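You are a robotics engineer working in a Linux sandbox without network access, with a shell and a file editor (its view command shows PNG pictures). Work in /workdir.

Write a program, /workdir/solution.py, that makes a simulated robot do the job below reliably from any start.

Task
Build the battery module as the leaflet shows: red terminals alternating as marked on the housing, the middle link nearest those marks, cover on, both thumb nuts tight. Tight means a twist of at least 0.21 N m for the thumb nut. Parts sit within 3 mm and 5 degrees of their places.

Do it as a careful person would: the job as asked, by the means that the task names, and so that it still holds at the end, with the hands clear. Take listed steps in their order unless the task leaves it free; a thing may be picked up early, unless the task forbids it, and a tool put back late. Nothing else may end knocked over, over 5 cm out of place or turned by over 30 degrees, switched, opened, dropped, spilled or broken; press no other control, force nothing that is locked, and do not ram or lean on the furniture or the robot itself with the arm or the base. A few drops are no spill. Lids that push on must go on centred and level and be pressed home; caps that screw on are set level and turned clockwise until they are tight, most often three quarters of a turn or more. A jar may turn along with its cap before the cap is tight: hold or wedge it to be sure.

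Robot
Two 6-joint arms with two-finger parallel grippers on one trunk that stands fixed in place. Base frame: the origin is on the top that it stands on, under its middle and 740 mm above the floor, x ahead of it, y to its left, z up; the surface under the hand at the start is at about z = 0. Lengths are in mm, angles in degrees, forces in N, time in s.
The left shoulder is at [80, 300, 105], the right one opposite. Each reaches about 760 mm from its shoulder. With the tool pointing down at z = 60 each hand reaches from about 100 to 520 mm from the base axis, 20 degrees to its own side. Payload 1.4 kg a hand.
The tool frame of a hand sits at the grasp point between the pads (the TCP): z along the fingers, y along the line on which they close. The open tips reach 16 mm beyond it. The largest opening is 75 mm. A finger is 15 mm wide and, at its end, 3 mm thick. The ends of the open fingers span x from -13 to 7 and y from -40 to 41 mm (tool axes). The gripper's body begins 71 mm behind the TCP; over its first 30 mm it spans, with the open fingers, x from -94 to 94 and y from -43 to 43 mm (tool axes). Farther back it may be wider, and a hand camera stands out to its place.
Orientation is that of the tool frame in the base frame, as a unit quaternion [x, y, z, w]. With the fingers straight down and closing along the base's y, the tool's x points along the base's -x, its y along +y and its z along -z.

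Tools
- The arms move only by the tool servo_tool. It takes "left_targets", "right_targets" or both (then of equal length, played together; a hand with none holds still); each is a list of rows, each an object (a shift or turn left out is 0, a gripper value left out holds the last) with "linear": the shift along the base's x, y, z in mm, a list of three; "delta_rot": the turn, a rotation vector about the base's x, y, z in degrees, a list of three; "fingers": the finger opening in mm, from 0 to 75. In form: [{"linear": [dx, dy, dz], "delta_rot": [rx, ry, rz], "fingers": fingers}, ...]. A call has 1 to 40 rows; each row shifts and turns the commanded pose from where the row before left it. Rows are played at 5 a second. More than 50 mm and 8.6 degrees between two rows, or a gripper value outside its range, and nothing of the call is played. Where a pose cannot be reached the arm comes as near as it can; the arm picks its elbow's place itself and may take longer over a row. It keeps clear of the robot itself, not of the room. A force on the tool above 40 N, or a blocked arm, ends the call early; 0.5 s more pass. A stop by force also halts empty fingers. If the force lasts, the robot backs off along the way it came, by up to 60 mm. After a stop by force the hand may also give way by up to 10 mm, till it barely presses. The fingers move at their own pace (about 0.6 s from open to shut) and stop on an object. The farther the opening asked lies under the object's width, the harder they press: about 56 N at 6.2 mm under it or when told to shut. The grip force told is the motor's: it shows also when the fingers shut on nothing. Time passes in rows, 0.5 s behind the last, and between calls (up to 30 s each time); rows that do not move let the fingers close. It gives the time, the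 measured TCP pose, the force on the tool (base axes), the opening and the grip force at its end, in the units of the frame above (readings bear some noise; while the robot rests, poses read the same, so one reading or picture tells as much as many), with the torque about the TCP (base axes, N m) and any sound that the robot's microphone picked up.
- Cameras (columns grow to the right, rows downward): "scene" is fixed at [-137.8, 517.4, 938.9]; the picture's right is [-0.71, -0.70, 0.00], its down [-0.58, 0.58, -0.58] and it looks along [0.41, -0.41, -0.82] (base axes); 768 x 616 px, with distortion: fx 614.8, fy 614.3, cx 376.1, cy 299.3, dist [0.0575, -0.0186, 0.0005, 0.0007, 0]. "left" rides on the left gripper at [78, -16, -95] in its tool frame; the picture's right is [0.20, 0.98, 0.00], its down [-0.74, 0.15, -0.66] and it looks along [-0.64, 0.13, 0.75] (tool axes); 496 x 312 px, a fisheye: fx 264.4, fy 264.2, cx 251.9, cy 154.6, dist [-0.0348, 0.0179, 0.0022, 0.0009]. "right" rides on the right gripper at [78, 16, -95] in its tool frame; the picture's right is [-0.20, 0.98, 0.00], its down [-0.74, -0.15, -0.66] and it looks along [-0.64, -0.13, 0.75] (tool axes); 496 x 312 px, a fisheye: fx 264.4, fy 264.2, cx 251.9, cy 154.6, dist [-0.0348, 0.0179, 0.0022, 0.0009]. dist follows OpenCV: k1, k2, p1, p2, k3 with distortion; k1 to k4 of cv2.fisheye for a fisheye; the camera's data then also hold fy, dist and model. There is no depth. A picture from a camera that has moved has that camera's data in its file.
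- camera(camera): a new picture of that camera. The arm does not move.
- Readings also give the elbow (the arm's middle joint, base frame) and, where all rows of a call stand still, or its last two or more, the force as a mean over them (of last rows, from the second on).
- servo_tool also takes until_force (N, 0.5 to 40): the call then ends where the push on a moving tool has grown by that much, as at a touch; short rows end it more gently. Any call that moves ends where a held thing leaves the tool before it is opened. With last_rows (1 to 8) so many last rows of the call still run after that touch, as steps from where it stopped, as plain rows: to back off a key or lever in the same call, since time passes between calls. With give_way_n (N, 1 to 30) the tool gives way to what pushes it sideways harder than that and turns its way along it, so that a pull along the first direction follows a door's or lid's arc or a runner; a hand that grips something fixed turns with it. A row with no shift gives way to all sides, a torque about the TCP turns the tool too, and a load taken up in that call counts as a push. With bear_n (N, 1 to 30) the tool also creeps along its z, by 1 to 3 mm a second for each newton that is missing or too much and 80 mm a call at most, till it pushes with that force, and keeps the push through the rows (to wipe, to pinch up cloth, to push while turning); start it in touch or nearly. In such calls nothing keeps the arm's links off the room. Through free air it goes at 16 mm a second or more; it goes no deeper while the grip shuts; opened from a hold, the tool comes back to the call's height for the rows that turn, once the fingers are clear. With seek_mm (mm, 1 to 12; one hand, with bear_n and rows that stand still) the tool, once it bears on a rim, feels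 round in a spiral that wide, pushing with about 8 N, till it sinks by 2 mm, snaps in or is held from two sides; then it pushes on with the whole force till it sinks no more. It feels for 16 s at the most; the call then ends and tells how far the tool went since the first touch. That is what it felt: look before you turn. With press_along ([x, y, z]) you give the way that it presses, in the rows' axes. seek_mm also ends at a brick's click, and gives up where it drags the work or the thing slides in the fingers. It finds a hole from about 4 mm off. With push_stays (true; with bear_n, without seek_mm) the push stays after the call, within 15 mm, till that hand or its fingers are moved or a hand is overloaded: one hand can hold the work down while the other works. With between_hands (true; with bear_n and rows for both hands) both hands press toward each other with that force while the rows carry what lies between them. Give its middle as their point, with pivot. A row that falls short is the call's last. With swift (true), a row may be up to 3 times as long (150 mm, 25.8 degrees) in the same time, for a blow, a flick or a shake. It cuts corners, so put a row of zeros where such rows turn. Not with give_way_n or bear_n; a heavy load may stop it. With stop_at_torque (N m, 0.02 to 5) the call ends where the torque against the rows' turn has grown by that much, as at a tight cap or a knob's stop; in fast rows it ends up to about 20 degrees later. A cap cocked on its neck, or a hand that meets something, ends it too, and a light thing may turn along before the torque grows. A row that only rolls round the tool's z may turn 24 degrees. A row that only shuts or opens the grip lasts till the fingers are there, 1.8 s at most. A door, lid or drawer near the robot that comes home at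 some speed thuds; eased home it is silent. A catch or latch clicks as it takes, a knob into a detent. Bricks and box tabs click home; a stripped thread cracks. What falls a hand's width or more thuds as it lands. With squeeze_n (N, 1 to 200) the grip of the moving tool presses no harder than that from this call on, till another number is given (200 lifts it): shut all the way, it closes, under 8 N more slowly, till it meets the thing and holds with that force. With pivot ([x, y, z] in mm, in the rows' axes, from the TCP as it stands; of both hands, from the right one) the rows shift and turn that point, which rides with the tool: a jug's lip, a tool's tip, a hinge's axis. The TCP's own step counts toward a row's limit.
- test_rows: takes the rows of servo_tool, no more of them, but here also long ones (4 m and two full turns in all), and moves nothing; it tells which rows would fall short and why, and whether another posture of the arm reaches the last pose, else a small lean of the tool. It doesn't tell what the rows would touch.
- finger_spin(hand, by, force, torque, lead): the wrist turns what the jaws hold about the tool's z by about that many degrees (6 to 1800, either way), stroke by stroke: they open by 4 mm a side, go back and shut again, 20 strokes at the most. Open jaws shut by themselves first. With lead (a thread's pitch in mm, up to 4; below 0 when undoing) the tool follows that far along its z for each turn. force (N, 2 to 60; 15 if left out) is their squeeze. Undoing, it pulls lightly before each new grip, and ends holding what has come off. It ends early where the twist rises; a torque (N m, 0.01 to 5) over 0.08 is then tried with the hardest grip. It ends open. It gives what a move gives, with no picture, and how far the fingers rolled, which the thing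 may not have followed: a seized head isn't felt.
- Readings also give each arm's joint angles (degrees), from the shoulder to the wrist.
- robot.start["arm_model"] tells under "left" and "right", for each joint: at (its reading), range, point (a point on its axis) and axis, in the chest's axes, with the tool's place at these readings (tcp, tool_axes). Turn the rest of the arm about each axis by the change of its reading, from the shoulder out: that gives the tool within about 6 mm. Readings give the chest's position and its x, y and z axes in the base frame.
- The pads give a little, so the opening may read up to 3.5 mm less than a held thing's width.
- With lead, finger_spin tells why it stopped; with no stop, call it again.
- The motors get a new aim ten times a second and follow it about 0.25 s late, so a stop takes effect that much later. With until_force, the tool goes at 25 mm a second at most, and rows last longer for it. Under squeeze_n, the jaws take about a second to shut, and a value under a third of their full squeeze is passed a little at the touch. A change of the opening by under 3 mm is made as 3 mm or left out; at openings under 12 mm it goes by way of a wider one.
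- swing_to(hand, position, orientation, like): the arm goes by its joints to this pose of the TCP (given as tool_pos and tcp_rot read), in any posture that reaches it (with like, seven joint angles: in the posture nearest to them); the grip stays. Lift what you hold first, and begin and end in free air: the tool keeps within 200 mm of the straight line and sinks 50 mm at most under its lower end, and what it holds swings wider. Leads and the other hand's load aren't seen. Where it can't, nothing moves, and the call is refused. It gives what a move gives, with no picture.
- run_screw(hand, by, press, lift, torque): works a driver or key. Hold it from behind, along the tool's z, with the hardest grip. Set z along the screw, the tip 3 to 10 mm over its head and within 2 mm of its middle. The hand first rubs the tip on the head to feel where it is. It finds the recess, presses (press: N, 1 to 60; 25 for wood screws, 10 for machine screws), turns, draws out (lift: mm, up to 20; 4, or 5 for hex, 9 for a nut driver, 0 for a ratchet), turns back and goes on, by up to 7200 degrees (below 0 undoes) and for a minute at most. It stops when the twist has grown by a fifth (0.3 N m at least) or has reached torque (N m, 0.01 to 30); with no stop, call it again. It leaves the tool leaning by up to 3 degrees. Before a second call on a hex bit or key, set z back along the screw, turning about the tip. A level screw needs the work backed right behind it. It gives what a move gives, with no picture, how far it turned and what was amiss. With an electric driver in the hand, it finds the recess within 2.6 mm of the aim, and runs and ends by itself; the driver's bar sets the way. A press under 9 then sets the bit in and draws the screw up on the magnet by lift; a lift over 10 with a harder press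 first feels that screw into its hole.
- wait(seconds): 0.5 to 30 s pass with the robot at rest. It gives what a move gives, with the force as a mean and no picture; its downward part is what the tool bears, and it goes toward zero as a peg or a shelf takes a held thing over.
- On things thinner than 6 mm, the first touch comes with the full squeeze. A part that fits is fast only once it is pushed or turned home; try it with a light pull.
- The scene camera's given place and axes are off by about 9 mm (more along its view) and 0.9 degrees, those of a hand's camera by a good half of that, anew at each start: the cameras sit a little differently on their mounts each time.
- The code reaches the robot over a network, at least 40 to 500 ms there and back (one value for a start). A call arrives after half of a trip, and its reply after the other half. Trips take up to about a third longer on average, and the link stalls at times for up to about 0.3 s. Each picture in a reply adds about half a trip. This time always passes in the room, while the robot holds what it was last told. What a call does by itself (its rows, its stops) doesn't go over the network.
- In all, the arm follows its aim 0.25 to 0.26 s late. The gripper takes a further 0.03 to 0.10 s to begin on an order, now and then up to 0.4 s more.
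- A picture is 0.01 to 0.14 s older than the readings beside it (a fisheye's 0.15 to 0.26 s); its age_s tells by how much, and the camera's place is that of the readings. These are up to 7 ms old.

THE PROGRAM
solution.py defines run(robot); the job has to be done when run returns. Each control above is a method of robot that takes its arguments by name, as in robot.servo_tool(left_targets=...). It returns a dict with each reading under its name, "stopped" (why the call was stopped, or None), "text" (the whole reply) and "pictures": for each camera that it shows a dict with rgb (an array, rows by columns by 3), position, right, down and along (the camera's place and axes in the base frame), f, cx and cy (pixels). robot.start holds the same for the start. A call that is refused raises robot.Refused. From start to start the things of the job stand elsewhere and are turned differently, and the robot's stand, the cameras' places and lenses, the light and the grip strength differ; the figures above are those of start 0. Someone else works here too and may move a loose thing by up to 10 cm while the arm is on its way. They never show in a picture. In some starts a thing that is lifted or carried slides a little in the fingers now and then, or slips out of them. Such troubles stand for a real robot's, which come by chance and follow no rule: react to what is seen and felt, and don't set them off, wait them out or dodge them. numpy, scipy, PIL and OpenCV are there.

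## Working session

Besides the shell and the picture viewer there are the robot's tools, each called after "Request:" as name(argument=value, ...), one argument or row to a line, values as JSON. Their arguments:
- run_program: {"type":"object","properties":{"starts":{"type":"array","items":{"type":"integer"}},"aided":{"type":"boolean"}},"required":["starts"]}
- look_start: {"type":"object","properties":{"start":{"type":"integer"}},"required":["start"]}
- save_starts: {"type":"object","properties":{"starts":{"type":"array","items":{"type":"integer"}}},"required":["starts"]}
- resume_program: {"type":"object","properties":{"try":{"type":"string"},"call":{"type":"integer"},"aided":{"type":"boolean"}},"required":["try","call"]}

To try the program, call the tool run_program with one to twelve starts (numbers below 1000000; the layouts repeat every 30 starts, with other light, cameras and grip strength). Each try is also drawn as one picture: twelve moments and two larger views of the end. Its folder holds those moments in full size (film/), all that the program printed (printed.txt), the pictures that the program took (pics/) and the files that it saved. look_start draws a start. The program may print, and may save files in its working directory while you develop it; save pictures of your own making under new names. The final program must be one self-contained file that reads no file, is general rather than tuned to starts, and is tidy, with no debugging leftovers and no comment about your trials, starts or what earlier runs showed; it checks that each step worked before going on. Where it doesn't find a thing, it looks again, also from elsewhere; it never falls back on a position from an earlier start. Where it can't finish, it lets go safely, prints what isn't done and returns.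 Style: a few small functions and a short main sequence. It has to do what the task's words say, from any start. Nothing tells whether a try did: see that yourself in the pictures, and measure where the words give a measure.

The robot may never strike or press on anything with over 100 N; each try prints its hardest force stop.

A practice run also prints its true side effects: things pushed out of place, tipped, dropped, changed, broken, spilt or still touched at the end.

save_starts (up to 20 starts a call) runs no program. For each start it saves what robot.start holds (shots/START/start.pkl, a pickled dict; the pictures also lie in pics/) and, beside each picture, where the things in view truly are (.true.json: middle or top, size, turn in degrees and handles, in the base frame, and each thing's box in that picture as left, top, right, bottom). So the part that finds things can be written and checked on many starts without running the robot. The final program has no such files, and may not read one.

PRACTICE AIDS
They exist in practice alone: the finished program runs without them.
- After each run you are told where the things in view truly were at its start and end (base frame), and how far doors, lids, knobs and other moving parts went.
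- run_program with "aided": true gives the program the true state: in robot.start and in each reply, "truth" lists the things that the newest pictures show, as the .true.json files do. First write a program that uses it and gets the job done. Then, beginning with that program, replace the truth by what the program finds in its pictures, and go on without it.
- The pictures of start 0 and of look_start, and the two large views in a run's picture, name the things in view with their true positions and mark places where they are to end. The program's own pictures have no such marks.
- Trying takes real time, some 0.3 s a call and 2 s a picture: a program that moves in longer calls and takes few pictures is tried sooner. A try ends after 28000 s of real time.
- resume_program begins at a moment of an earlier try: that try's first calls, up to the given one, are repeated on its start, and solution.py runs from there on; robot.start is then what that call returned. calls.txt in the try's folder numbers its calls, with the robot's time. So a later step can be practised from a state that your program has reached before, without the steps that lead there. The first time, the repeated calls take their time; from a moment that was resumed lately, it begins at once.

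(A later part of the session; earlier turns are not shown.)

```bash
cd /workdir/src; cat d_view.py e_arm.py
```

```text
# ---------------------------------------------------------------- pictures

# Middle and half width of the hue, then the ranges of saturation and of value.
COLOURS = {
    TABLE: (143, 35, .13, .5, .15, 2), STEEL: (0, 999, -1, .18, .25, 2), BLACK: (0, 999, -1, .5, -1, .32),
    AMBER: (37, 8, .6, 2, .3, 2), RED: (0, 11, .4, 2, .2, 2), BLUE: (214, 20, .45, 2, .1, 2),
    TAN: (42, 14, .2, .53, .12, 2), ORANGE: (18, 10, .45, 2, .16, 2), COPPER: (26, 18, .24, 2, .15, 2),
    BRASS: (60, 30, .35, .75, .1, 2), YELLOW: (49, 10, .46, 2, .35, 2), PAPER: (0, 999, -1, .22, .55, 9)}
TABLE_GREEN = np.array([.375, .49, .42])


def balance(rgb, gain):
    """The gain that gives the mat its true green, or the given gain if too little of the mat shows."""
    pixels = cv2.blur(rgb, (3, 3))[::4, ::4].reshape(-1, 3).astype(np.float32)
    red, green, blue = pixels.T
    mat = pixels[(green > 1.18 * red) & (green > 1.02 * blue) & (green > 30)]
    return TABLE_GREEN / np.median(mat, 0) if len(mat) > 400 else gain


def colour_maps(image):
    """For each colour, how well each pixel has it."""
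    def ramp(x):
        return np.clip(x + .5, 0, 1)

    hue, sat, val = cv2.split(cv2.cvtColor(cv2.GaussianBlur(image, (0, 0), .8), cv2.COLOR_RGB2HSV))
    maps = np.full((OTHER + 1,) + hue.shape, .5, np.float32)
    for colour, (middle, spread, sat_low, sat_high, val_low, val_high) in COLOURS.items():
        maps[colour] = (ramp((spread - abs((hue - middle + 180) % 360 - 180)) / 8)
                        * ramp((sat - sat_low) / .12) * ramp((sat_high - sat) / .12)
                        * ramp((val - val_low) / .1) * ramp((val_high - val) / .1))
    return maps


def sample(image, pixels):
    pixels = pixels.astype(np.float32)
    return cv2.remap(image, pixels[..., 0], pixels[..., 1], cv2.INTER_LINEAR, borderMode=cv2.BORDER_REPLICATE)


class View:
    """A picture with its lens, the camera's pose and what of the robot stood in front of it."""

    def __init__(self, picture, arm=None):
        self.arm, self.postures, self.blockers = arm, {}, []
        self.gain = balance(picture['rgb'], arm.lens.gain if arm else 1 / 255)
        self.image = (picture['rgb'] * self.gain).astype(np.float32)
        self.maps = colour_maps(self.image)
        self.size = np.array(self.image.shape[1::-1])
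        self.fisheye = picture['model'] == 'fisheye'
        self.dist = np.array(picture['dist'], float)
        self.focal = np.array([picture['f'], picture['fy']])
        self.centre = np.array([picture['cx'], picture['cy']])
        axes = np.column_stack([picture['right'], picture['down'], picture['along']])
        self.pose = frame(picture['position'], Rotation.from_matrix(axes).as_matrix())

    def project(self, points):
        """The pixels of points in the camera's frame."""
        x, y, z = np.moveaxis(points, -1, 0)
        k = self.dist
        if self.fisheye:
            radius = np.hypot(x, y) + 1e-9
            angle = np.arctan2(radius, z)
            scale = angle * np.polyval([*k[3::-1], 1], angle ** 2) / radius
            return np.stack([x * scale, y * scale], -1) * self.focal + self.centre
        x, y = x / np.maximum(z, 1e-3), y / np.maximum(z, 1e-3)
        square = np.minimum(x * x + y * y, 3)
        scale = np.polyval([k[4], k[1], k[0], 1], square) + 2 * k[2] * y + 2 * k[3] * x
        return np.stack([x * scale + k[3] * square, y * scale + k[2] * square], -1) * self.focal + self.centre

    def rays(self, pixels):
        """Unit rays through the pixels, in the camera's frame."""
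        flat = (np.reshape(pixels, (-1, 1, 2)) - self.centre) / self.focal
        undistort = cv2.fisheye.undistortPoints if self.fisheye else cv2.undistortPoints
        flat = undistort(flat, np.eye(3), self.dist)[:, 0]
        return unit(np.c_[flat, np.ones(len(flat))])

    def covers(self, points):
        pixels = self.project(points)
        return ((pixels > 3) & (pixels < self.size - 4)).all(-1) & (points[..., 2] > 15)

    def cast(self, rays, things):
        """Depth and colour of what the rays meet first among the things and the robot."""
        depths, colours = np.full(len(rays), np.inf), np.full(len(rays), TABLE)
        for model, pose in self.blockers + [(thing.model, inv(self.pose) @ thing.pose) for thing in things]:
            near = np.flatnonzero(norm(np.cross(rays, carry(pose, model.middle)), axis=1) < model.radius)
            if len(near):
                depth, colour = model.cast(pose, rays[near])
                colours[near] = np.where(depth < depths[near], colour, colours[near])
                depths[near] = np.minimum(depth, depths[near])
        return depths, colours

    def depths(self, things):
        """The depth of the nearest thing round every sixth pixel."""
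        grid = np.stack(np.meshgrid(*(np.arange(0, side + 6, 6.) for side in self.size)), -1)
        depths = self.cast(self.rays(grid), things)[0].reshape(grid.shape[:2])
        return cv2.erode(np.minimum(depths, 1e4).astype(np.float32), np.ones((3, 3)))

    def sees(self, points, things):
        """The pixels of points in the room, and whether the view of each is free."""
        points = carry(inv(self.pose), points)
        pixels = self.project(points)
        return pixels, self.covers(points) & (sample(self.depths(things), pixels / 6) > norm(points, axis=-1) - 10)


class Outline:
    """Points along the visible colour borders of a thing, with their pixels and outward normals."""

    def __init__(self, view, thing, scene, spacing=4):
        self.view, pose = view, inv(view.pose) @ thing.pose
        starts, ends, left, right = thing.model.edges.transpose(1, 0, 2)
        sight = starts - inv(pose)[:3, 3]
        rims = np.flatnonzero(((left * sight).sum(1) < 0) != ((right * sight).sum(1) < 0))
        lengths = norm(view.project(carry(pose, starts[rims])) - view.project(carry(pose, ends[rims])), axis=1)
        counts = np.clip(np.round(lengths / spacing), lengths > 1.2, 60).astype(int)
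        edge = np.repeat(rims, counts)
        share = np.concatenate([(np.arange(count) + .5) / count for count in counts] + [[]])
        local = starts[edge] + (ends - starts)[edge] * share[:, None]
        points, colours = carry(pose, local), thing.model.edge_colours[edge]
        along = unit((ends - starts)[edge]) @ pose[:3, :3].T
        outward = np.cross(points, along)
        outward = unit(outward * (outward * ((left + right)[edge] @ pose[:3, :3].T)).sum(1, keepdims=True))
        rays = unit(unit(points) + np.multiply.outer([0, 1.6, -1.6], outward) / view.focal[0])
        depths, met = (found.reshape(3, -1) for found in view.cast(rays.reshape(-1, 3), scene))
        depths = depths - norm(points, axis=1)
        keep = view.covers(points) & (depths[0] > -.7) & (depths[1] > -12) & (colours != BULK)
        keep &= (met[1] != colours) & (met[2] == colours) & ((met[1] != BULK) | (depths[1] > 20))
        self.edge, self.share = edge[keep], share[keep]
        self.worth = 1.5 / (1 + np.bincount(self.edge)[self.edge] / 4)
        self.local, self.points, self.colours = local[keep], points[keep], colours[keep]
        self.pixels = view.project(self.points)
        self.tangents = unit(view.project(self.points + .05 * along[keep]) - self.pixels)
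        normals = self.tangents[:, ::-1] * (-1, 1)
        away = view.project(self.points + .05 * outward[keep]) - self.pixels
        self.normals = normals * np.sign((normals * away).sum(1, keepdims=True))

    def gaps(self, reach):
        """How far outward the picture's edge lies from each point (pixels), and how sure that is."""
        steps = np.arange(-reach - 3, reach + 3.1, .5)
        lines = self.pixels[:, None] + steps[:, None] * self.normals[:, None]
        profile = sum(sample(self.view.image, lines + k * self.tangents[:, None]) for k in (-1, 0, 1)) / 3
        slope = norm(profile[:, 2:] - profile[:, :-2], axis=2)
        before, here, after = slope[:, 4:-6], slope[:, 5:-5], slope[:, 6:-4]
        own = np.zeros(lines.shape[:2])
        for colour in set(self.colours):
            own[self.colours == colour] = sample(self.view.maps[colour], lines[self.colours == colour])
        match, steps = own[:, 2:-10] * (1 - own[:, 10:-2]), steps[6:-6]
        score = ((here >= before) & (here >= after)) * np.minimum(here / .05, 1) ** 2 * here ** .5
        score *= (match + .03) * np.exp(-.5 * (steps / reach) ** 2)
        best = np.arange(len(score)), score.argmax(1)
        gaps = steps[best[1]] + .25 * (before - after)[best] / np.minimum((before + after - 2 * here)[best], -1e-6)
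        weights = np.minimum(here[best] / .06, 1) * np.minimum(2 * match[best] + .1, 1) * (score[best] > 0)
        return gaps * (weights > 0), weights

    def contrast(self, pose):
        """For an array of poses of the thing: how many points have its colour inside and not outside."""
        pixels, total = self.view.project(carry(inv(self.view.pose) @ pose, self.local)), np.zeros(len(pose))
        for colour, step in itertools.product(set(self.colours), (-3.5, -1.5, 1.5, 3.5)):
            spots = (pixels + step * self.normals)[:, self.colours == colour]
            total -= np.sign(step) * sample(self.view.maps[colour], spots).sum(1) * (.15 if colour == STEEL else .5)
        return total

    def slopes(self, thing):
        """How far the points move outward (pixels) for small steps of the camera and of the thing."""
        moved = self.view.project(self.points + .01 * np.eye(3)[:, None]) - self.pixels
        push = (moved * self.normals).sum(2).T / .01
        own = push @ (inv(self.view.pose) @ thing.pose)[:3, :3]
        return (-np.c_[push, np.radians(np.cross(self.points, push))],
                np.c_[own, np.radians(np.cross(self.local, own))])


def fit(views, things, scene, doubts, reaches=(8, 6, 4, 3, 2)):
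    """Moves cameras and things, as far as their doubts allow, till outlines and edges agree.

    Returns for each pair of view and thing how many outline points agree and how many there are.
    """
    items = list(views) + list(things)
    starts = [item.pose for item in items]
    stiffness = np.concatenate([np.maximum(doubts.get(item, np.zeros(6)), 1e-3) ** -2. for item in items])
    for reach in reaches:
        rows, spans = [np.zeros((0, 6 * len(items) + 3))], {}
        for view, thing in itertools.product(views, things):
            outline = Outline(view, thing, scene)
            first = sum(map(len, rows))
            spans[view, thing] = slice(first, first + len(outline.points))
            if len(outline.points):
                slopes = np.zeros((len(outline.points), len(items), 6))
                slopes[:, items.index(view)], slopes[:, items.index(thing)] = outline.slopes(thing)
                rows.append(np.column_stack([slopes.reshape(len(slopes), -1), *outline.gaps(reach), outline.worth]))
        rows = np.vstack(rows)
        slopes, (gaps, weights, worth) = rows[:, :-3], rows[:, -3:].T
        moved = np.concatenate([to_step(inv(start) @ item.pose) for start, item in zip(starts, items)])
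        misses = gaps
        for scale in reach / np.array([1, 1.5, 2, 2.5, 2.5]):
            pull = slopes.T * (2 * worth * weights / (1 + (misses / scale) ** 2) ** 2)
            steps = np.linalg.solve(pull @ slopes + np.diag(stiffness), pull @ gaps - stiffness * moved)
            misses = gaps - slopes @ steps
        for item, step in zip(items, steps.reshape(-1, 6)):
            item.pose = item.pose @ to_pose(step)
    good = weights * (abs(misses) < 1)
    return {pair: (good[span].sum(), len(good[span])) for pair, span in spans.items()}


def scan(views, thing, scene, reach, turns, count=13, plane=None):
    """Shifts and turns the thing, on the bench or in this frame's plane, to where its colours show best."""
    plane = shift(*thing.pose[:3, 3]) if plane is None else plane
    steps = (np.unique(np.linspace(-end, end, count)) for end in np.broadcast_to(reach, 2))
    shifts = np.array([plane @ shift(x, y) @ inv(plane) for x, y in itertools.product(*steps)])
    start, best = thing.pose, (-np.inf, None)
    for angle in turns:
        thing.pose = plane @ turn(2, angle) @ inv(plane) @ start
        poses = shifts @ thing.pose
        scores = sum(Outline(view, thing, scene + [thing], 5).contrast(poses) for view in views)
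        best = max(best, (scores.max(), poses[scores.argmax()]), key=lambda pair: pair[0])
    thing.pose = best[1]


def best_guess(items, guess, settings):
    """Lets a guess move the items once for each setting and keeps the best outcome; returns its worth."""
    def arrange(poses):
        for item, pose in zip(items, poses):
            item.pose = pose

    starts, found = [item.pose for item in items], []
    for setting in settings:
        arrange(starts)
        found.append((guess(setting), [item.pose for item in items]))
    worth, poses = max(found, key=lambda pair: pair[0])
    arrange(poses)
    return worth


def swivel(view, thing, scene, reach=6):
    """Turns a camera whose aim is only roughly known till the thing's colours show best."""
    steps = np.linspace(-reach, reach, 25)
    sight = unit((inv(view.pose) @ thing.pose)[:3, 3])
    across = unit(np.cross(sight, (0, 1, 0)))
    spins = np.array(list(itertools.product(steps, steps, steps[2::5]))) @ [across, np.cross(sight, across), sight]
    cameras = np.tile(view.pose, (len(spins), 1, 1))
    cameras[:, :3, :3] = view.pose[:3, :3] @ Rotation.from_rotvec(spins, degrees=True).as_matrix()
    scores = Outline(view, thing, scene, 7).contrast(view.pose @ inv(cameras) @ thing.pose)
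    view.pose = cameras[scores.argmax()]


# ---------------------------------------------------------------- arms

JOINTS = [((0, 0, 0), 2), ((20, 0, 0), 1), ((0, 0, 264), 1), ((-60, 0, 245), 1), ((0, 0, 74), 0), ((0, 0, 0), 2)]
TOOL = shift(44, 0, 166.3)
LIMITS = np.array([[-140, -88, 26, -88, -88, -118], [140, 118, 175, 88, 88, 118]])
ROOMY = LIMITS + np.outer((1, -1), (4, 4, 18, 6, 6, 6))
# How far the base, the joints' zeros and the tool may be from where the readings have them.
ARM_DOUBT = np.array([15, 15, 8, 1, 1.5, 2.5, 1, 2, 2, 3, 3, 3, 1.5, 1.5, 1.5, .5, .5, .5])


def chain(angles):
    """The frames of the six joints and of the tool, from the shoulder."""
    frames = [np.eye(4)]
    for (offset, axis), angle in zip(JOINTS, np.moveaxis(angles, -1, 0)):
        frames.append(frames[-1] @ shift(*offset) @ turn(axis, angle))
    return frames[1:] + [frames[-1] @ TOOL]


def unchain(pose):
    """The joint angles for tool poses seen from the shoulder; nan where they are too far."""
    x, y, z = np.moveaxis((pose @ inv(TOOL))[..., :3, 3], -1, 0)
    bearing = np.arctan2(y, x)
    axes = turn(2, -np.degrees(bearing)) @ pose
    pitch = np.arctan2(axes[..., 0, 2], axes[..., 2, 2]) % (2 * np.pi)
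    out, up = np.hypot(x, y) - 20 - 74 * np.sin(pitch), z - 74 * np.cos(pitch)
    upper, fore = 264, np.hypot(60, 245)
    cosine = (out ** 2 + up ** 2 - upper ** 2 - fore ** 2) / (2 * upper * fore)
    bend = np.arccos(np.where(abs(cosine) < 1, cosine, np.nan))
    shoulder = np.arctan2(out, up) - np.arctan2(fore * np.sin(bend), upper + fore * cosine)
    elbow = bend + np.arctan2(60, 245)
    return np.degrees(np.stack([bearing, shoulder, elbow, pitch - shoulder - elbow, np.arcsin(-axes[..., 1, 2]),
                                np.arctan2(axes[..., 1, 0], axes[..., 1, 1])], -1))


def slack(angles):
    """Degrees left to the nearest joint limit; toward the stretched elbow they count less."""
    return np.nan_to_num(np.minimum((angles - LIMITS[0]) / (1, 1, 4, 1, 1, 1), LIMITS[1] - angles).min(-1), nan=-99)


def friction(angles):
    """How far each joint trails its command; the shoulder's share grows with the reach."""
    return np.array([.42, .3 + norm(chain(angles)[-1][:2, 3]) / 400, .9, .68, .6, .52])


def aim(heading, tilt):
    """The tool pointing down, then tilted so that the fingers lead toward the heading."""
    return turn(2, heading) @ turn(1, 180 - tilt)


def ease(count):
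    """Shares of a way that start and end slowly."""
    return .5 - .5 * np.cos(np.linspace(0, np.pi, count + 1))


class Arm:
    """One arm: its calibration, its readings and moves that allow for its joints' friction."""

    def __init__(self, robot, side):
        self.robot, self.side, self.sign = robot, side, 1 if side == 'left' else -1
        self.base = shift(60, 300 * self.sign, 105)
        self.errors, self.sightings, self.places = np.zeros(18), [], []
        self.drift = np.eye(4)
        self.bias, self.other = np.zeros(6), None
        self.load, self.hold, self.grip = None, None, None
        self.read(robot.start)
        self.command, self.stopped = self.reading, False
        self.lens = View(robot.start['pictures'][side])
        self.mount = inv(self.reading) @ self.lens.pose

    def read(self, reply):
        """Takes the joint readings, sharpened by the finer reading of the tool's place."""
        joints = np.delete(reply[self.side + '_joint angles'], 2) - np.array([0, 0, 0, 0, 90, 0])
        joints[[0, 4, 5]] *= -self.sign
        places = (self.base @ chain(joints + np.vstack([np.zeros(6), .1 * np.eye(6)]))[-1])[:, :3, 3]
        slopes, miss = (places[1:] - places[0]) / .1, reply[self.side + '_tool_pos'] - places[0]
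        self.angles = joints + np.linalg.solve(slopes @ slopes.T + 10 * np.eye(6), slopes @ miss)
        self.reply, self.reading = reply, self.base @ chain(self.angles)[-1]
        self.twist = reply[self.side + '_moment'][2]
        self.opening, self.force = reply[self.side + '_grip_width'], np.array(reply[self.side + '_contact_force'])
        if self.load:
            self.load.pose = self.tool() @ self.grip

    def frames(self, angles, errors=None):
        """The true frames of the joints and the tool at these readings."""
        base, zeros, tool = (self.errors if errors is None else errors).reshape(3, 6)
        shoulder = self.drift @ self.base @ to_pose(base)
        frames = [shoulder @ pose for pose in chain(angles + zeros)]
        return frames[:-1] + [frames[-1] @ to_pose(tool)]

    def tool(self, angles=None):
        return self.frames(self.angles if angles is None else angles)[-1]

    def solve(self, pose):
        base, zeros, tool = self.errors.reshape(3, 6)
        return unchain(inv(self.drift @ self.base @ to_pose(base)) @ pose @ inv(to_pose(tool))) - zeros

    def anchor(self, view=None):
        """Takes what a fitted view tells of the hand's true pose, for small moves; no view forgets it."""
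        self.drift = view.pose @ inv(self.tool() @ self.mount) @ self.drift if view else np.eye(4)

    def pieces(self, angles, opening, errors=None):
        """The arm's models with their poses: links from the base on, gripper, camera, fingers."""
        *joints, tool = self.frames(angles, errors)
        return (list(zip(LINKS, joints)) + [(GRIPPER, tool), (CAMERA, tool @ self.mount)]
                + [(FINGERS[sign], tool @ shift(y=sign * opening / 2)) for sign in BOTH])

    def body(self, angles=None):
        pieces = self.pieces(self.angles if angles is None else angles, self.opening)
        return [Thing('arm', pose, model, 0 if model is LINKS[0] else 15) for model, pose in pieces]

    def calibrate(self):
        """Fits the arm's errors to its sightings: joint readings, true camera pose and landmark."""
        angles, seen, marks = (np.array(column) for column in zip(*self.sightings))

        def misses(errors):
            cameras = self.frames(angles, errors)[-1] @ self.mount
            return to_step(inv(marks) @ cameras @ inv(seen) @ marks) / (1, 1, 1, .3, .3, .3)

        for scale in (50, 10, 4, 2, 2, 2):
            now = misses(self.errors)
            slopes = np.array([(misses(self.errors + step / 100) - now).ravel() for step in np.diag(ARM_DOUBT)]) * 100
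            pull = slopes / np.repeat(1 + (now ** 2).mean(1) / scale ** 2, 6)
            steps = np.linalg.solve(pull @ slopes.T + np.eye(len(pull)), pull @ now.ravel() + self.errors / ARM_DOUBT)
            self.errors = self.errors - steps * ARM_DOUBT

    def play(self, path, **options):
        """Commands these joint angles, one row each, or more where a row would be too long."""
        rows = []
        for goal in self.base @ chain(np.clip(path + self.bias, LIMITS[0] + .5, LIMITS[1] - .5))[-1]:
            step = np.r_[goal[:3, 3] - self.command[:3, 3], to_step(goal @ inv(self.command))[3:]]
            count = int(max(norm(step[:3]) / 48, norm(step[3:]) / 8.2)) + 1
            rows += [{'linear': list(step[:3] / count), 'delta_rot': list(step[3:] / count)}] * count
            self.command = goal
        for first in range(0, len(rows), 40):
            self.send(rows[first:first + 40], **options)

    def send(self, rows, **options):
        reply = self.robot.servo_tool(**{self.side + '_targets': rows}, **options)
        self.read(reply)
        self.other.read(reply)
        moving = 'linear' in rows[0]
        if reply['stopped'] or moving and any('out of reach' in name for name in reply):
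            self.command, self.stopped = self.reading, True
            if moving:
                raise Trouble(reply['stopped'] or 'a move fell short')
        if self.load and self.opening < 1.5:
            raise Trouble(f'the {self.load.kind} has slipped out')

    def follow(self, path, shake=0, touching=False, **options):
        """Moves along a path of joint angles, each joint led by its friction.

        A fading shake of that many rows at the end frees the joints, so that they rest where they
        are told. Unless the tool is touching something, what is then missing is learnt as sag.
        """
        path = np.array(path)
        if slack(path).min() < min(slack(self.angles) - .5, 0):
            raise Trouble('a move is out of reach')
        speeds, lag = np.gradient(path, axis=0), friction(path[-1])
        speeds *= np.ptp(path, axis=0).max() / (abs(speeds).max(1, keepdims=True) + 1e-9)
        led = path + lag * np.clip(speeds / .3, -1, 1)
        waves = np.linspace(2.1, .7, shake) * (-1) ** np.arange(shake)
        rest = path[-1] + np.outer(np.r_[waves, 0], lag * (1, 1, -1, 1, 1, 1)) if shake else led[-1]
        self.play(np.vstack([led, rest]), **options)
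        if shake and not touching and self.stopped:
            # A stop has reset the commanded pose; where the arm now rests tells what it became.
            self.command, self.stopped = self.base @ chain(self.angles + self.bias)[-1], False
        elif not touching and not self.stopped and norm(self.force) < 9:
            self.bias += (.7 if shake else .5) * np.clip(path[-1] - self.angles, -3, 3)

    def sweep(self, *stops):
        """The path from here through these joint angles, at travelling speed."""
        corners = np.array([self.angles, *stops])
        moves = norm(np.diff(self.tool(corners)[:, :3, 3], axis=0), axis=1) / 42
        turns = abs(np.diff(corners, axis=0)).max(1) / 8
        times = np.r_[0, np.cumsum(np.maximum(moves, turns) + 1e-6)]
        moments = ease(int(times[-1] * 1.4) + 2) * times[-1]
        return np.column_stack([np.interp(moments, times, column) for column in corners.T])

    def line(self, goal, pace=10):
        """The path that takes the tool straight to the goal, by about that many mm a row."""
        start = self.tool()
        step = to_step(inv(start) @ goal)
        count = int(max(norm(step[:3]) / pace, norm(step[3:]) / 4)) + 1
        return self.solve(np.array([blend(start, goal, share) for share in ease(count)]))

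    def settle(self, goal, within=1.2):
        """Goes straight to the goal and corrects till the tool is there; its height matters less."""
        for _ in range(4):
            miss = (goal - self.tool())[:3, 3] * (1, 1, .5)
            if norm(miss) < within and apart(goal, self.tool())[1] < .3 + within / 2:
                break
            self.follow(self.line(goal), shake=12)

    def set_fingers(self, opening, squeeze=200):
        self.send([{'fingers': opening}, {}], squeeze_n=squeeze)
```

```bash
cd /workdir/src; cat f_plan.py g_find.py
```

```text
# ---------------------------------------------------------------- planning

RANDOM = np.random.default_rng(0)
PINCH = shift(-3, 0, 7)
# Height of the pinch, headings, width, opening for the approach, and how far over its seat it is let go.
GRASPS = {
    'separator': [(72, (90, 270), 4, 24, 0)],
    'cell': [(89, (90, 270), 26, 48, 17), (89, (90, 270), 26, 48, 0), (85, (0, 180), 56, 75, 0)],
    'link': [(14, (0, 180), 17, 36, 0), (15, (90, 270), 17, 36, 0)],
    'cover': [(19, (0, 180), 12, 40, 0), (19, (90, 270), 60, 75, 0)],
    'nut': [(15, range(0, 360, 15), 27.5, 50, 0)]}
# The turn after which a part looks the same.
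PERIOD = {'separator': 180, 'cell': 360, 'link': 180, 'cover': 180, 'nut': 15}
# The heights over its seat at which a part is lined up, and the height below which it has entered.
STAGES = {'separator': [47], 'cell': [106, 47], 'link': [18], 'cover': [24], 'nut': [19]}
ENTERED = {'separator': 32, 'cell': 32, 'link': 5, 'cover': 9, 'nut': 9.3}
SPARE = 8
# A nut's turn per stroke, its pitch, and the torque in N m that it is given.
STROKE, THREAD, TIGHT = 100, 1, .4
# Scores are negative; a move that scores less than FAIR is better made by way of a spot on the bench.
FAIR = -14
Hold = namedtuple('Hold', 'key pose width opening drop back skew lean cost')
Move = namedtuple('Move', 'score arm part take leave goal')


def gap(points, things, far=40):
    """The distance from each point to the nearest of the things, less their margins, up to far."""
    gaps, low, high = np.full(len(points), float(far)), points.min(0), points.max(0)
    for thing in things:
        model, reach = thing.model, far + thing.margin
        middle = carry(thing.pose, model.middle)
        if norm(middle - np.clip(middle, low, high)) < model.radius + reach:
            local = carry(inv(thing.pose), points)
            x, y, z = (abs(local - model.middle) < model.high - model.middle + reach).T
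            near = np.flatnonzero(x & y & z)
            if len(near):
                gaps[near] = np.minimum(gaps[near], model.distance(local[near]) - thing.margin)
    return gaps


def own_room(pieces):
    """For each posture: the room between an arm's hand, with its load, and its base and upper arm."""
    points = np.concatenate([carry(pose, model.skin[::2]) for model, pose in pieces[5:]], 1)
    gaps = [model.distance(carry(inv(pose), points).reshape(-1, 3)) for model, pose in pieces[:2]]
    return np.minimum(*gaps).reshape(len(points), -1).min(1)


def clearance(arm, path, things, opening, load=None):
    """For each posture: the room left round the arm and its load, and the hand's height over the bench."""
    pieces = arm.pieces(path, opening) + ([(load.model, arm.tool(path) @ arm.grip)] if load else [])
    skins = [carry(pose, model.skin) for model, pose in pieces[1:]]
    points, hand = np.concatenate(skins, 1), np.concatenate(skins[4:], 1)
    margins = np.concatenate([np.full(len(model.skin), model.margin) for model, _ in pieces[1:]])
    # Near its own shoulder the arm's place is well known.
    margins = margins * np.clip(norm(points - arm.base[:3, 3], axis=2) / 150 - .2, 0, 1)
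    gaps = np.minimum(gap(points.reshape(-1, 3), things).reshape(len(path), -1), points[..., 2] + 2)
    # The wrist must not pass over the shoulder, where the arm would have to flip.
    room = np.minimum((gaps - margins).min(1), (inv(pieces[0][1]) @ pieces[4][1])[:, 0, 3] - 40)
    # The robot itself keeps the hand off its body, and for that it goes by the raw commands.
    raw = own_room(arm.pieces(path + arm.bias, opening, np.zeros(18))) - 15
    room = np.min([room, own_room(pieces) - 4, np.maximum(raw, raw / 7)], axis=0)
    return room, hand[..., 2].min(1)


def route(arm, goal, things):
    """A path to these joint angles that stays high and clear of the things."""
    def judge(vias):
        path = arm.sweep(*vias, goal)
        fine = np.vstack([path, (path[1:] + path[:-1]) / 2])
        room, height = clearance(arm, fine, things, arm.opening, arm.load)
        ways = np.minimum(*(abs(fine - end).max(1) for end in (arm.angles, goal)))
        least = min(room[0], room[len(path) - 1])
        shortfall = np.maximum(np.minimum(least + 1.5 * ways, 22) - room, 0)
        low = np.maximum(np.minimum(height[[0, len(path) - 1]].min() + 5 * ways, 130) - height, 0)
        return len(path) + (shortfall ** 2).sum() / 10 + low.sum() / 30, room.min() > min(least - 2, 8), path

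    ends, middles = np.array([arm.angles, goal]), np.linspace(arm.angles, goal, 5)[[1, 3]]
    raised = [arm.solve(step) for step in (shift(z=80) @ arm.tool(ends), arm.tool(ends) @ shift(z=-70))]
    raised = [np.clip(np.where(np.isnan(each), middles, each), *ROOMY) for each in raised]
    folded = ends * (1, 0, 0, 0, 0, 1) + (0, -30, 112, 82, 0, 0)
    guesses = [np.array([first[0], second[1]]) for first, second in itertools.product([middles, folded, *raised], repeat=2)]
    (cost, safe, path), vias = min(((judge(vias), vias) for vias in guesses), key=lambda pair: pair[0][0])
    for count in range(200):
        if safe and (cost < len(path) + 2 or count > 24):
            return path
        change = RANDOM.normal((0, -.5, -.3, 0, 0, 0), 1, (2, 6)) * (8, 12, 12, 8, 6, 10) * RANDOM.uniform(.3, 1.5)
        trial = np.clip(vias + change[RANDOM.integers(2, size=2)], *ROOMY)
        result = judge(trial)
        if result[0] < cost:
            vias, (cost, safe, path) = trial, result
    raise Barred(f'the {arm.side} arm finds no free way')


@functools.cache
def holds(kind, cramped):
    """All ways to pinch a part. Holds with the same key differ only by the part's symmetry.

    Cramped holds are begun from closer by and less open, or askew or leaning, so that the closing
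    fingers turn the part.
    """
    slants = [(skew, 0) for skew in range(-36, 37, 12)] + [(0, -12), (0, 12)]
    return [Hold((height, heading % PERIOD[kind], tilt), shift(z=height) @ aim(heading, tilt) @ inv(PINCH), width,
                 min(opening + abs(skew) * width / 32 + abs(lean) / 3, 75), drop, back, skew, lean,
                 ((tilt - 15) / 18) ** 2 + drop / 14 + (60 - back) / 20 + abs(skew) / 6 + abs(lean) / 4)
            for height, headings, width, wide, drop in GRASPS[kind] if not (cramped and drop)
            for back, opening in [(60, wide)] + cramped * [(30, width + 11)]
            for skew, lean in (slants if cramped and 10 < width < 27 else [(0, 0)])
            for heading in headings for tilt in range(-38, 80, 4)]


def grasp(hold, pose):
    """The tool's pose for a hold on a part at this pose."""
    pinch = pose @ hold.pose @ PINCH @ turn(0, hold.lean)
    return frame(pinch[:3, 3] + (0, 0, hold.drop), (turn(2, hold.skew) @ pinch)[:3, :3]) @ inv(PINCH)


def stops(kind, hold, pose, seated=False):
    """The tool poses for taking or leaving a part: drawn back, nearly there, there, lifted and turned."""
    tool, rise = grasp(hold, pose), STAGES[kind][0] + SPARE if seated else lift(kind, hold)
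    turns = (-STROKE / 2, -STROKE) if seated and kind == 'nut' else ()
    turned = [shift(z=above) @ pose @ turn(2, angle) @ hold.pose for angle in turns for above in (0, rise)]
    return np.array([tool @ shift(z=-hold.back), tool @ shift(z=-20), tool, shift(z=rise) @ tool, *turned])


def lift(kind, hold):
    """How far a part is lifted before it is carried off."""
    return 40 if kind == 'separator' else min(STAGES[kind][0], hold.back / 2)


def options(arms, kind, pose, things, seated=False, cramped=False, keys=None):
    """For each arm and key, the best hold on a part at this pose, with its score."""
    found, usable = {}, [hold for hold in holds(kind, cramped) if seated or not hold.drop]
    poses = np.array([stops(kind, hold, pose, seated) for hold in usable])
    for arm in arms:
        for hold, path in zip(usable, arm.solve(poses)):
            free, best = slack(path).min(), found.get((arm, hold.key), (-np.inf,))[0]
            if free > 1.5 and -hold.cost - 12 / free > best and (keys is None or (arm, hold.key) in keys):
                opening = hold.width + 6 if seated else hold.opening
                room = clearance(arm, path, things + arm.other.body()[:1], opening)[0].min()
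                score = -hold.cost - 12 / free - 8 / (max(room, -1) + 1.5)
                if room > -1 and score > best:
                    found[arm, hold.key] = score, hold
    return found


def in_module(pose):
    return pose[2, 3] > FLOOR - 1


def top_score(found):
    return max((score for score, _ in found.values()), default=FAIR)


def ways_to_take(arms, part, things):
    others = [thing for thing in things if thing is not part]
    found = options(arms, part.kind, part.pose, others)
    return found if top_score(found) > -4 else options(arms, part.kind, part.pose, others, cramped=True)


def best_move(part, takes, goal, leaves):
    """The best move of the part to the goal, given the options at both ends; its score tells if there is none.

    Holds like those that have gone wrong with this part score less.
    """
    moves = [Move(-np.inf, None, part, None, None, goal)]
    for arm, key in takes.keys() & leaves.keys():
        (first, take), (second, leave) = takes[arm, key], leaves[arm, key]
        first -= sum(4 * np.exp(-((key[2] - old[2]) / 12) ** 2) for each, old in part.mishaps if (each, old[:2]) == (arm, key[:2]))
        if abs(take.skew) < 20 or not in_module(goal):
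            moves.append(Move(first + second, arm, part, take, leave._replace(pose=take.pose), goal @ leave.pose @ inv(take.pose)))
    return max(moves, key=score_of)


def score_of(move):
    return move.score


def free_spots(bench, kind, things):
    """Random poses on the bench, well away from everything, where a part can be set down."""
    for _ in range(1500):
        pose = shift(*RANDOM.uniform((120, -520), (460, 520))) @ turn(2, RANDOM.uniform(0, 360))
        points = carry(pose, MODELS[kind].skin)
        x, y, _ = carry(inv(bench.housing.pose), points).T
        bases = [arm.body()[0] for arm in bench.arms]
        if abs(x).max() < 550 and y.min() > -340 and gap(points, things, 60).min() > 45 and gap(points, bases, 120).min() > 110:
            yield pose


def open_seats(bench, kind):
    seats = [bench.housing.pose @ seat for seat in SEATS[kind]]
    return [seat for seat in seats if all(apart(seat, thing.seat)[0] > 1 for thing in bench.module())]


def future(bench, kind):
    """The things as they will be once all parts of this kind are in the module."""
    kinds = list(SEATS)[:list(SEATS).index(kind) + 1]
    return ([thing for thing in bench.things if thing.kind not in kinds]
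            + [Thing(each, bench.housing.pose @ seat) for each in kinds for seat in SEATS[each]])


def relay(bench, part, takes, seats):
    """A move of the part to a spot on the bench, if possible to one from which it can get to one of the seats."""
    things, best = future(bench, part.kind), best_move(part, {}, None, {})
    leaves = [options(bench.arms, part.kind, seat, [each for each in things if apart(each.pose, seat)[0] > 1], seated=True)
              for seat in seats]
    things = list({*things, *bench.things} - {part})
    for count, spot in enumerate(free_spots(bench, part.kind, things) if takes and part.kind != 'separator' else ()):
        there = options(bench.arms, part.kind, spot, things, keys=set(takes).union(*leaves))
        first = best_move(part, takes, spot, there)
        onward = max(best_move(part, there, seat, leave).score for seat, leave in zip(seats, leaves))
        best = max(best, first._replace(score=min(first.score, max(onward, FAIR - 4)) - 4), key=score_of)
        if best.score > FAIR + 3 - count / 10:
            break
    return best


def put_aside(bench, move):
    """A move that stands the part, held as in this move, on a free spot of the bench."""
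    part, key, moves = move.part, (move.arm, move.take.key), []
    for spot in free_spots(bench, part.kind, future(bench, part.kind) + bench.besides(part)):
        there = options(bench.arms, part.kind, spot, bench.besides(part), keys={key})
        moves += [best_move(part, {key: (0, move.take)}, spot, there)] if there else []
        if len(moves) == 12:
            break
    if not moves:
        raise Trouble(f'there is no room to put the {part.kind} down')
    return max(moves, key=score_of)


def rescue(bench, part):
    """A move for a part that the growing module would cut off, or None."""
    then = top_score(ways_to_take(bench.arms, part, future(bench, part.kind)))
    takes = ways_to_take(bench.arms, part, bench.things) if then < -5 else {}
    if top_score(takes) > then + 2:
        move = relay(bench, part, takes, open_seats(bench, part.kind))
        return move if move.arm else None
    return None


def next_move(bench, kind, seats):
    """The next move of a loose part toward a seat. Parts that will get harder to take go first."""
    parts, things = bench.loose(kind), future(bench, kind)
    for arm in bench.arms:
        arm.anchor()
    takes = {part: ways_to_take(bench.arms, part, bench.things) for part in parts}
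    leaves = [options(bench.arms, kind, seat, bench.besides(*parts), seated=True) for seat in seats]
    table = [[best_move(part, takes[part], seat, leave) for seat, leave in zip(seats, leaves)] for part in parts]
    plans = [[row[k] for row, k in zip(table, order)] for order in itertools.permutations(range(len(seats)))]
    plan = max(plans, key=lambda moves: sum(max(move.score, FAIR - 8) for move in moves))
    urgency = {part: top_score(takes[part]) - top_score(ways_to_take(bench.arms, part, things)) for part in parts}
    plan.sort(key=lambda move: -urgency[move.part] - max(move.score, FAIR - 8) / 4)
    for move in plan:
        if move.score < FAIR:
            move = max(move, relay(bench, move.part, takes[move.part], [move.goal]), key=score_of)
        if move.arm:
            return move
    raise Trouble(f'no {kind} can be brought to its place')


# ---------------------------------------------------------------- finding things

GRID = np.stack(np.meshgrid(np.arange(-150, 850, 6.), np.arange(-800, 800, 6.)), -1)
# Doubts are standard deviations of a step in the thing's own frame.
ROUGH_CAMERA = np.array([12, 12, 12, 3, 3, 3])
CAMERA_DOUBT = np.array([2, 2, 2, .4, .4, .4])
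OTHER_TURNS = range(-45, 46, 15)
# The colour and height by which things are spotted, and the turns to try.
SIGNS = {'holder': (TAN, 70, range(0, 360, 10)), 'cell': (BLUE, 45, range(0, 360, 15)),
         'cover': (YELLOW, 5, range(0, 360, 5)), 'link': (ORANGE, 11, range(0, 180, 15)), 'nut': (BRASS, 12, [0])}
MARKS = {'housing': [(100 * i, 57 * j, 0) for i in BOTH for j in BOTH] + [(128 * i, 0, 0) for i in BOTH],
         'cover': [(82 * i, 0, 0) for i in BOTH]}


def grid_at(height):
    return np.dstack([GRID, np.full(GRID.shape[:2], height)])


def vote(views, colour, height, scene):
    """For each spot of the grid: the share of views with that colour there, and how many see it."""
    total = count = 0
    for view in views:
        pixels, free = view.sees(grid_at(height), scene)
        total, count = total + free * sample(view.maps[colour], pixels), count + free
    return total / (count + .5), count


def peaks(votes, blur, marks):
    """The spots, best first, round which the blurred votes show these marks at some turn."""
    votes, match = np.log(cv2.GaussianBlur(votes, (0, 0), blur / 6) + .02), -np.inf
    for offsets in np.round(carry(turn(2, np.arange(0, 180, 4)), marks) / 6).astype(int):
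        match = np.maximum(match, np.mean([np.roll(votes, -offset[:2], (1, 0)) for offset in offsets], axis=0))
    tops = (match == cv2.dilate(match, np.ones((7, 7)))) & (match > np.log(.045))
    return GRID[tops][np.argsort(-match[tops])]


def best_views(views, thing, scene, count=3):
    """Copies of the views that show most of the thing's outline."""
    sizes = [len(Outline(view, thing, scene + [thing]).points) for view in views]
    return [copy.copy(views[k]) for k in np.argsort(sizes)[::-1][:count] if sizes[k] > 8]


def agreement(results, item):
    """The share of outline points that agree, over the pairs of a fit with this view or thing."""
    good, count = np.sum([result for pair, result in results.items() if item in pair], axis=0)
    return good / (count + 8)


def pinpoint(views, thing, scene, reach, twist, turns=()):
    """Fits a standing thing, and views that may each be a little off; returns its agreement.

    A box can look much the same at two turns, so the fit is also begun from these other turns.
    """
    def guess(angle):
        scan(views, thing, scene, reach, [0] if angle is None else angle + np.array([-5, 0, 5]), reach + 1)
        doubt = np.array([reach, reach, 0, 0, 0, (twist if angle is None else 8) * (thing.kind != 'nut')])
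        results = fit(views, [thing], scene + [thing], {thing: doubt, **dict.fromkeys(views, CAMERA_DOUBT)})
        note('guess', angle, agreement(results, thing), yaw(thing.pose))
        return agreement(results, thing) - (0 if angle is None else .05)

    return best_guess([*views, thing], guess, [None, *(() if thing.kind == 'nut' else turns)])


def spot(kind, model, views, scene, count, area):
    """Up to that many new things of a kind that the views show within an area of the grid."""
    colour, height, turns = SIGNS[kind]
    votes, found = vote(views, colour, height, scene)[0] * area, []
    for place in peaks(votes, 16 if kind == 'holder' else 5, MARKS.get(kind, [(0, 0, 0)]))[:2 * count + 4]:
        thing, known = Thing(kind, shift(*place), model), scene + [other for _, other in found]
        chosen = best_views(views, thing, known)
        if chosen and gap(shift(*place, height)[None, :3, 3], known)[0] > 8:
            scan(chosen, thing, known, 48 if kind == 'holder' else 18, turns, 17 if kind == 'holder' else 11)
            quality = pinpoint(chosen, thing, known, 8, 12)
            if .25 < quality < .6:
                quality = pinpoint(chosen, thing, known, 8, 12, OTHER_TURNS)
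            note('spot', kind, thing.pose, quality, len(chosen))
            if quality > .37:
                found.append((quality, thing))
    things = []
    for _, thing in sorted(found, key=lambda pair: -pair[0]):
        if gap(carry(thing.pose, model.middle), scene + things)[0] > 4:
            things.append(thing)
    return things[:count]


def spot_housing(views):
    """The housing, known by its amber clamps, or None."""
    for place in peaks(vote(views, AMBER, 14, [])[0], 12, MARKS['housing'])[:3]:
        for view in best_views(views, Thing('housing', shift(*place) @ turn(2, -90)), [], 4):
            housing = Thing('housing', shift(*place))
            scan([view], housing, [], 50, range(-180, 1, 10), 13)
            scan([view], housing, [], 12, range(-6, 7, 3), 7)
            results = fit([view], [housing], [housing], {view: ROUGH_CAMERA}, (12, 10, 8, 6, 4, 3, 2))
            note('housing', housing.pose, agreement(results, view))
            if agreement(results, view) > .5:
                return housing
    return None


def spot_wall(views, housing):
    """The wall behind the bench: it stands where the green mat ends."""
    green, count = vote(views, TABLE, 0, [housing])
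    behind = carry(inv(housing.pose), grid_at(0))[..., 1]
    mat = cv2.erode(((green > .5) & (count > 1)).astype(np.uint8), np.ones((3, 3))) > 0
    return Thing('wall', housing.pose @ shift(y=np.percentile(behind[mat], 99.8) + 6))


def spot_leaflet(views, housing):
    leaflet = Thing('leaflet', housing.pose @ shift(y=240))
    chosen = best_views(views, leaflet, [housing], 5)
    scan(chosen, leaflet, [housing], 130, range(-12, 13, 3), 33)
    quality = pinpoint(chosen, leaflet, [housing], 8, 12)
    note('leaflet', leaflet.pose, quality)
    return leaflet if quality > .3 else None


def spot_mount(views, arm):
    """Where the camera sits on the hand, from the outline of the fingers, or None."""
    steps = []
    for view in (copy.copy(view) for view in views if view.arm is arm):
        fingers = [Thing('finger', shift(y=sign * view.postures[arm][1] / 2), FINGERS[sign]) for sign in BOTH]
        view.pose, view.blockers = arm.mount, []
        results = fit([view], fingers, fingers, {view: np.array([5, 5, 5, .4, .4, .4])}, (24, 24, 16, 12, 8, 6, 4, 3, 2))
        steps.append((agreement(results, view), to_step(inv(arm.mount) @ view.pose)))
    best = max(quality for quality, _ in steps)
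    good = [step for quality, step in steps if quality > best - .1]
    return arm.mount @ to_pose(np.median(good, axis=0)) if best > .5 else None
```

```bash
cd /workdir/src; cat h_bench.py j_main.py
```

```text
# ---------------------------------------------------------------- the bench

class Bench:
    """The robot's arms and cameras, and what is known of the things in front of them."""

    def __init__(self, robot):
        self.robot, self.arms = robot, [Arm(robot, 'left'), Arm(robot, 'right')]
        self.arms[0].other, self.arms[1].other = self.arms[::-1]
        self.overview = View(robot.start['pictures']['scene']).pose
        self.housing, self.things, self.area, self.faults = None, [], None, []
        self.lost = [Thing('holder', shift())] + [Thing('separator', slot) for slot in SLOTS]
        self.lost += [Thing(kind, shift()) for kind, seats in SEATS.items() for _ in seats if kind != 'separator']

    def loose(self, kind):
        return [thing for thing in self.things if thing.kind == kind and thing.seat is None]

    def module(self):
        return [thing for thing in self.things if thing.seat is not None]

    def besides(self, *things):
        return [thing for thing in self.things if thing not in things]

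    def group(self, thing):
        """The things that move with this one: the holder and its separators go together."""
        things = self.things + self.lost
        holder = next(each for each in things if each.kind == 'holder')
        rack = [holder] + [each for each in things if each.kind == 'separator'
                           and min(apart(holder.pose @ slot, each.pose)[0] for slot in SLOTS) < 6]
        return rack if thing in rack else [thing]

    def lose(self, thing):
        group = self.group(thing)
        self.things, self.lost = self.besides(*group), self.lost + group

    def stage(self, view):
        """Sets a view's pose, and what of the robot it shows, from the arms' postures."""
        view.pose = view.arm.tool(view.postures[view.arm][0]) @ view.arm.mount if view.arm else self.overview
        view.blockers = [(model, inv(view.pose) @ pose) for arm, posture in view.postures.items()
                         for model, pose in arm.pieces(*posture) if (arm, model) != (view.arm, CAMERA)]
        return view

    def look(self, arm=None):
        """A new view from this arm's camera, or from the scene camera."""
        name = arm.side if arm else 'scene'
        view = View(self.robot.camera(camera=name)['pictures'][name], arm)
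        view.postures = {each: (each.angles, each.opening) for each in self.arms}
        if arm:
            arm.places.append((arm.tool() @ arm.mount)[:3, 3])
        return self.stage(view)

    def travel(self, arm, goal):
        arm.anchor()
        if slack(goal) < 0:
            raise Trouble('a place is out of reach')
        arm.follow(route(arm, goal, self.besides(arm.load) + arm.other.body()))

    def face(self, arm, points, distance, plan=None):
        """Brings the arm's camera to a new place where it sees the points well, from about that far.

        With a plan (postures that the other arm will take) it keeps out of their way, looks across
        the other camera's line of sight in the last of them, and may stay where it is.
        """
        def worth(local):
            ratio = norm(local, axis=-1) / distance
            return (sample(window, view.project(local)) > .9) * (local[..., 2] > 0) * ratio ** 2 / (.5 + ratio ** 4)

        view = copy.copy(arm.lens)
        view.arm, view.postures = arm, {arm: (arm.angles, arm.opening)}
        window = self.stage(view).depths([]) > 150
        window = cv2.erode(window.astype(np.float32), np.ones((5, 5)), borderValue=0)
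        window = cv2.resize(window, None, fx=6, fy=6)
        postures, others = np.vstack([arm.angles, lookouts()]), [arm.other.angles, *(plan or [])]
        cameras = arm.tool(postures) @ arm.mount
        scores = np.concatenate([worth(carry(inv(part), points)).sum(1) for part in np.array_split(cameras, 16)])
        liking = 1 - abs(postures - arm.angles).max(1) / 900
        for place in [] if plan else arm.places[-8:]:
            liking *= np.clip(norm(cameras[:, :3, 3] - place, axis=1) / 90, .1, 1)
        if plan:
            eyes = np.vstack([cameras[:, :3, 3], (arm.other.tool(plan[-1]) @ arm.other.mount)[:3, 3]])
            rays = unit(eyes - points.mean(0))
            liking *= 1.2 - (rays[:-1] @ rays[-1]) ** 2
        liking[0] *= 1.2
        things = self.things + [piece for angles in others for piece in arm.other.body(angles)]
        rooms, found = {}, []
        for k in [0, *np.argsort(-scores * liking)[:600], *range(1, 400)]:
            if sum(room > 22 for room in rooms.values()) < 24:
                rooms[k] = clearance(arm, postures[k][None], things, arm.opening)[0][0]
        enough = np.clip(max(rooms.values()) - 4, -12, 22)
        for k in [k for k in rooms if rooms[k] > enough][:24]:
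            view.postures = {arm: (postures[k], arm.opening), arm.other: (others[-1], 30)}
            local = carry(inv(self.stage(view).pose), points)
            free = view.cast(unit(local), self.things)[0] > norm(local, axis=1) - 25
            found.append(((worth(local) * free).sum() * liking[k], k))
        for _, k in sorted(found, reverse=True)[:4]:
            with contextlib.suppress(Trouble):
                return self.travel(arm, postures[k]) if k else None
        raise Trouble(f'the {arm.side} arm finds no place to look from')


@functools.cache
def lookouts():
    """Many postures that hold a camera high over the bench, looking down."""
    postures = RANDOM.uniform((-105, -65, 38, 20, -50, -100), (105, 55, 130, 82, 50, 100), (60000, 6))
    tool = chain(postures)[-1]
    x, y, z = tool[:, :3, 3].T
    return postures[(z > 70) & (z < 300) & (np.hypot(x, y) > 170) & (tool[:, 2, :3] @ (-.64, 0, .75) < -.4)]


def sightings(bench, views, rough=False):
    """The views that show the housing well, each with the camera's pose that this tells."""
    found = []
    for view in views:
        if len(Outline(view, bench.housing, bench.things).points) > 100:
            moved = copy.copy(view)
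            if rough:
                swivel(moved, bench.housing, bench.things)
            results = fit([moved], [bench.housing], bench.things, {moved: ROUGH_CAMERA}, (10, 8, 6, 4, 3, 2))
            note('register', view.arm and view.arm.side, agreement(results, moved), inv(view.pose) @ moved.pose)
            if agreement(results, moved) > .45:
                found.append((view, moved.pose))
    return found


def register(bench, views, rough=False):
    """Calibrates the arms and the scene camera on the housing in these views."""
    for view, pose in sightings(bench, views, rough):
        if view.arm:
            view.arm.sightings.append((view.postures[view.arm][0], pose, bench.housing.pose))
            view.arm.calibrate()
        else:
            bench.overview = pose


def first_views(bench, bearings):
    """Views from close over the arms' own bases, where nothing can be in the way."""
    views = []
    for arm in bench.arms:
        for bearing, heading in bearings:
            place = shift(*arm.base[:2, 3]) @ turn(2, bearing * arm.sign) @ shift(195, 0, 200)
            raised = [arm.angles - (0, 15, 0, 0, 0, 0)] if arm.tool()[2, 3] < 160 else []
            arm.follow(arm.sweep(*raised, arm.solve(place @ aim(heading * arm.sign, 15))))
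            views.append(bench.look(arm))
    return views + [bench.look()]


def insist(bench, views, what, finder, *given):
    """What a finder makes of the views; while that is nothing, views from other places are added."""
    for bearings in [], [(-45, 25), (-10, -25)], [(15, 10), (-70, 20)]:
        views += first_views(bench, bearings) if bearings else []
        if (found := finder([bench.stage(view) for view in views], *given)) is not None:
            return found
    raise Trouble(f'the {what} is not in sight')


def survey(bench):
    """Finds the housing and the furniture and calibrates the arms; returns the views taken."""
    views = first_views(bench, [(0, 0), (-60, 0), (-25, 0)])
    for arm in bench.arms:
        arm.mount = insist(bench, views, arm.side + ' hand', spot_mount, arm)
    bench.housing = insist(bench, views, 'housing', spot_housing)
    bench.things = [bench.housing]
    steps = [to_step(view.pose @ inv(pose) @ bench.housing.pose) for view, pose in sightings(bench, views, True)]
    bench.housing.pose = to_pose(np.mean(steps, axis=0) * (1, 1, 0, 0, 0, 1))
    bench.housing.seat = bench.housing.pose
    register(bench, views, rough=True)
    leaflet = insist(bench, views, 'leaflet', spot_leaflet, bench.housing)
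    wall = spot_wall(views, bench.housing)
    middle = sum(arm.frames(arm.angles)[0][:2, 3] for arm in bench.arms) / 2
    bench.things += [leaflet, wall, Thing('mast', shift(*middle - (60, 0)))]
    x, y, _ = np.moveaxis(carry(inv(bench.housing.pose), grid_at(0)), -1, 0)
    reach = np.min([norm(GRID - arm.base[:2, 3], axis=2) for arm in bench.arms], axis=0)
    free = gap(grid_at(2).reshape(-1, 3), bench.things).reshape(reach.shape) > 0
    bench.area = (abs(x) < 640) & (y > -430) & (reach > 60) & (reach < 760) & free
    for arm, side in itertools.product(bench.arms, (-130, 130, 0)):
        points = carry(bench.housing.pose, bench.housing.model.skin[::40])
        around = carry(bench.housing.pose @ shift(side, -.4 * abs(side)), bench.housing.model.skin[::40] * (1, 2, 0))
        bench.face(arm, np.vstack([points, around]), 330 if side else 250)
        views.append(bench.look(arm))
        register(bench, views[-1:], rough=len(arm.sightings) < 3)
    return [bench.stage(view) for view in views]


def recognise(bench, views, area):
    """Takes those of the lost things that the views show within an area back among the known ones."""
    for kind in SIGNS:
        groups = [bench.group(thing) for thing in bench.lost if thing.kind == kind]
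        found = spot(kind, joined(groups[0]).model, views, bench.things, len(groups), area) if groups else []
        for group, thing in zip(groups, found):
            move_together(group, thing.pose)
            bench.things, bench.lost = bench.things + group, [each for each in bench.lost if each not in group]


def explore(bench, arm, views, area):
    """A view of what the views show least of an area, and of spots that have a lost thing's colour."""
    points, seen, hints = grid_at(20)[::3, ::3][area[::3, ::3]], 0, 0
    for view in views:
        seen += view.sees(points[None], bench.things)[1][0] / (1 + (norm(points - view.pose[:3, 3], axis=1) / 550) ** 4)
    for kind in {thing.kind for thing in bench.lost} & set(SIGNS) if views else ():
        hints += cv2.blur(vote(views, *SIGNS[kind][:2], bench.things)[0], (3, 3))[::3, ::3][area[::3, ::3]] ** 2
    weights = np.exp(-1.5 * seen) + 100 * hints + np.zeros(len(points))
    chosen = RANDOM.choice(len(points), 400, p=weights / weights.sum())
    bench.face(arm, points[chosen], 330)
    return bench.look(arm)


def search(bench, views=()):
    """Looks from one place after another till no thing is lost; without views, first where it last was."""
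    area = bench.area
    if bench.lost and not views:
        area = area & np.any([norm(GRID - thing.pose[:2, 3], axis=2) < 150 for thing in bench.lost], axis=0)
    for attempt in range(12):
        if views:
            recognise(bench, views, area)
        if not bench.lost:
            return
        area = area if attempt < 4 and area.any() else bench.area
        for arm in bench.arms:
            if attempt > 1 or norm(GRID[area].mean(0) - arm.base[:2, 3]) < 620:
                with contextlib.suppress(Trouble):
                    views = [*views[-18:], explore(bench, arm, views, area)]
    raise Trouble('not in sight: ' + ', '.join(thing.kind for thing in bench.lost))


def run(robot):
    bench = Bench(robot)
    try:
        search(bench, survey(bench))
        checkpoint(bench)
        for kind in SEATS:
            make_way(bench, kind)
            assemble(bench, kind)
    except (Trouble, robot.Refused) as trouble:
        bench.faults.append(str(trouble))
    for arm in bench.arms:
        park(bench, arm)
    seated = [thing.kind for thing in bench.module()]
    missing = [f'{len(seats) - seated.count(kind)} x {kind} not fitted' for kind, seats in SEATS.items()
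               if seated.count(kind) < len(seats)]
    print('Not done: ' + '; '.join(bench.faults + missing) if bench.faults or missing else 'The module is built.')
```

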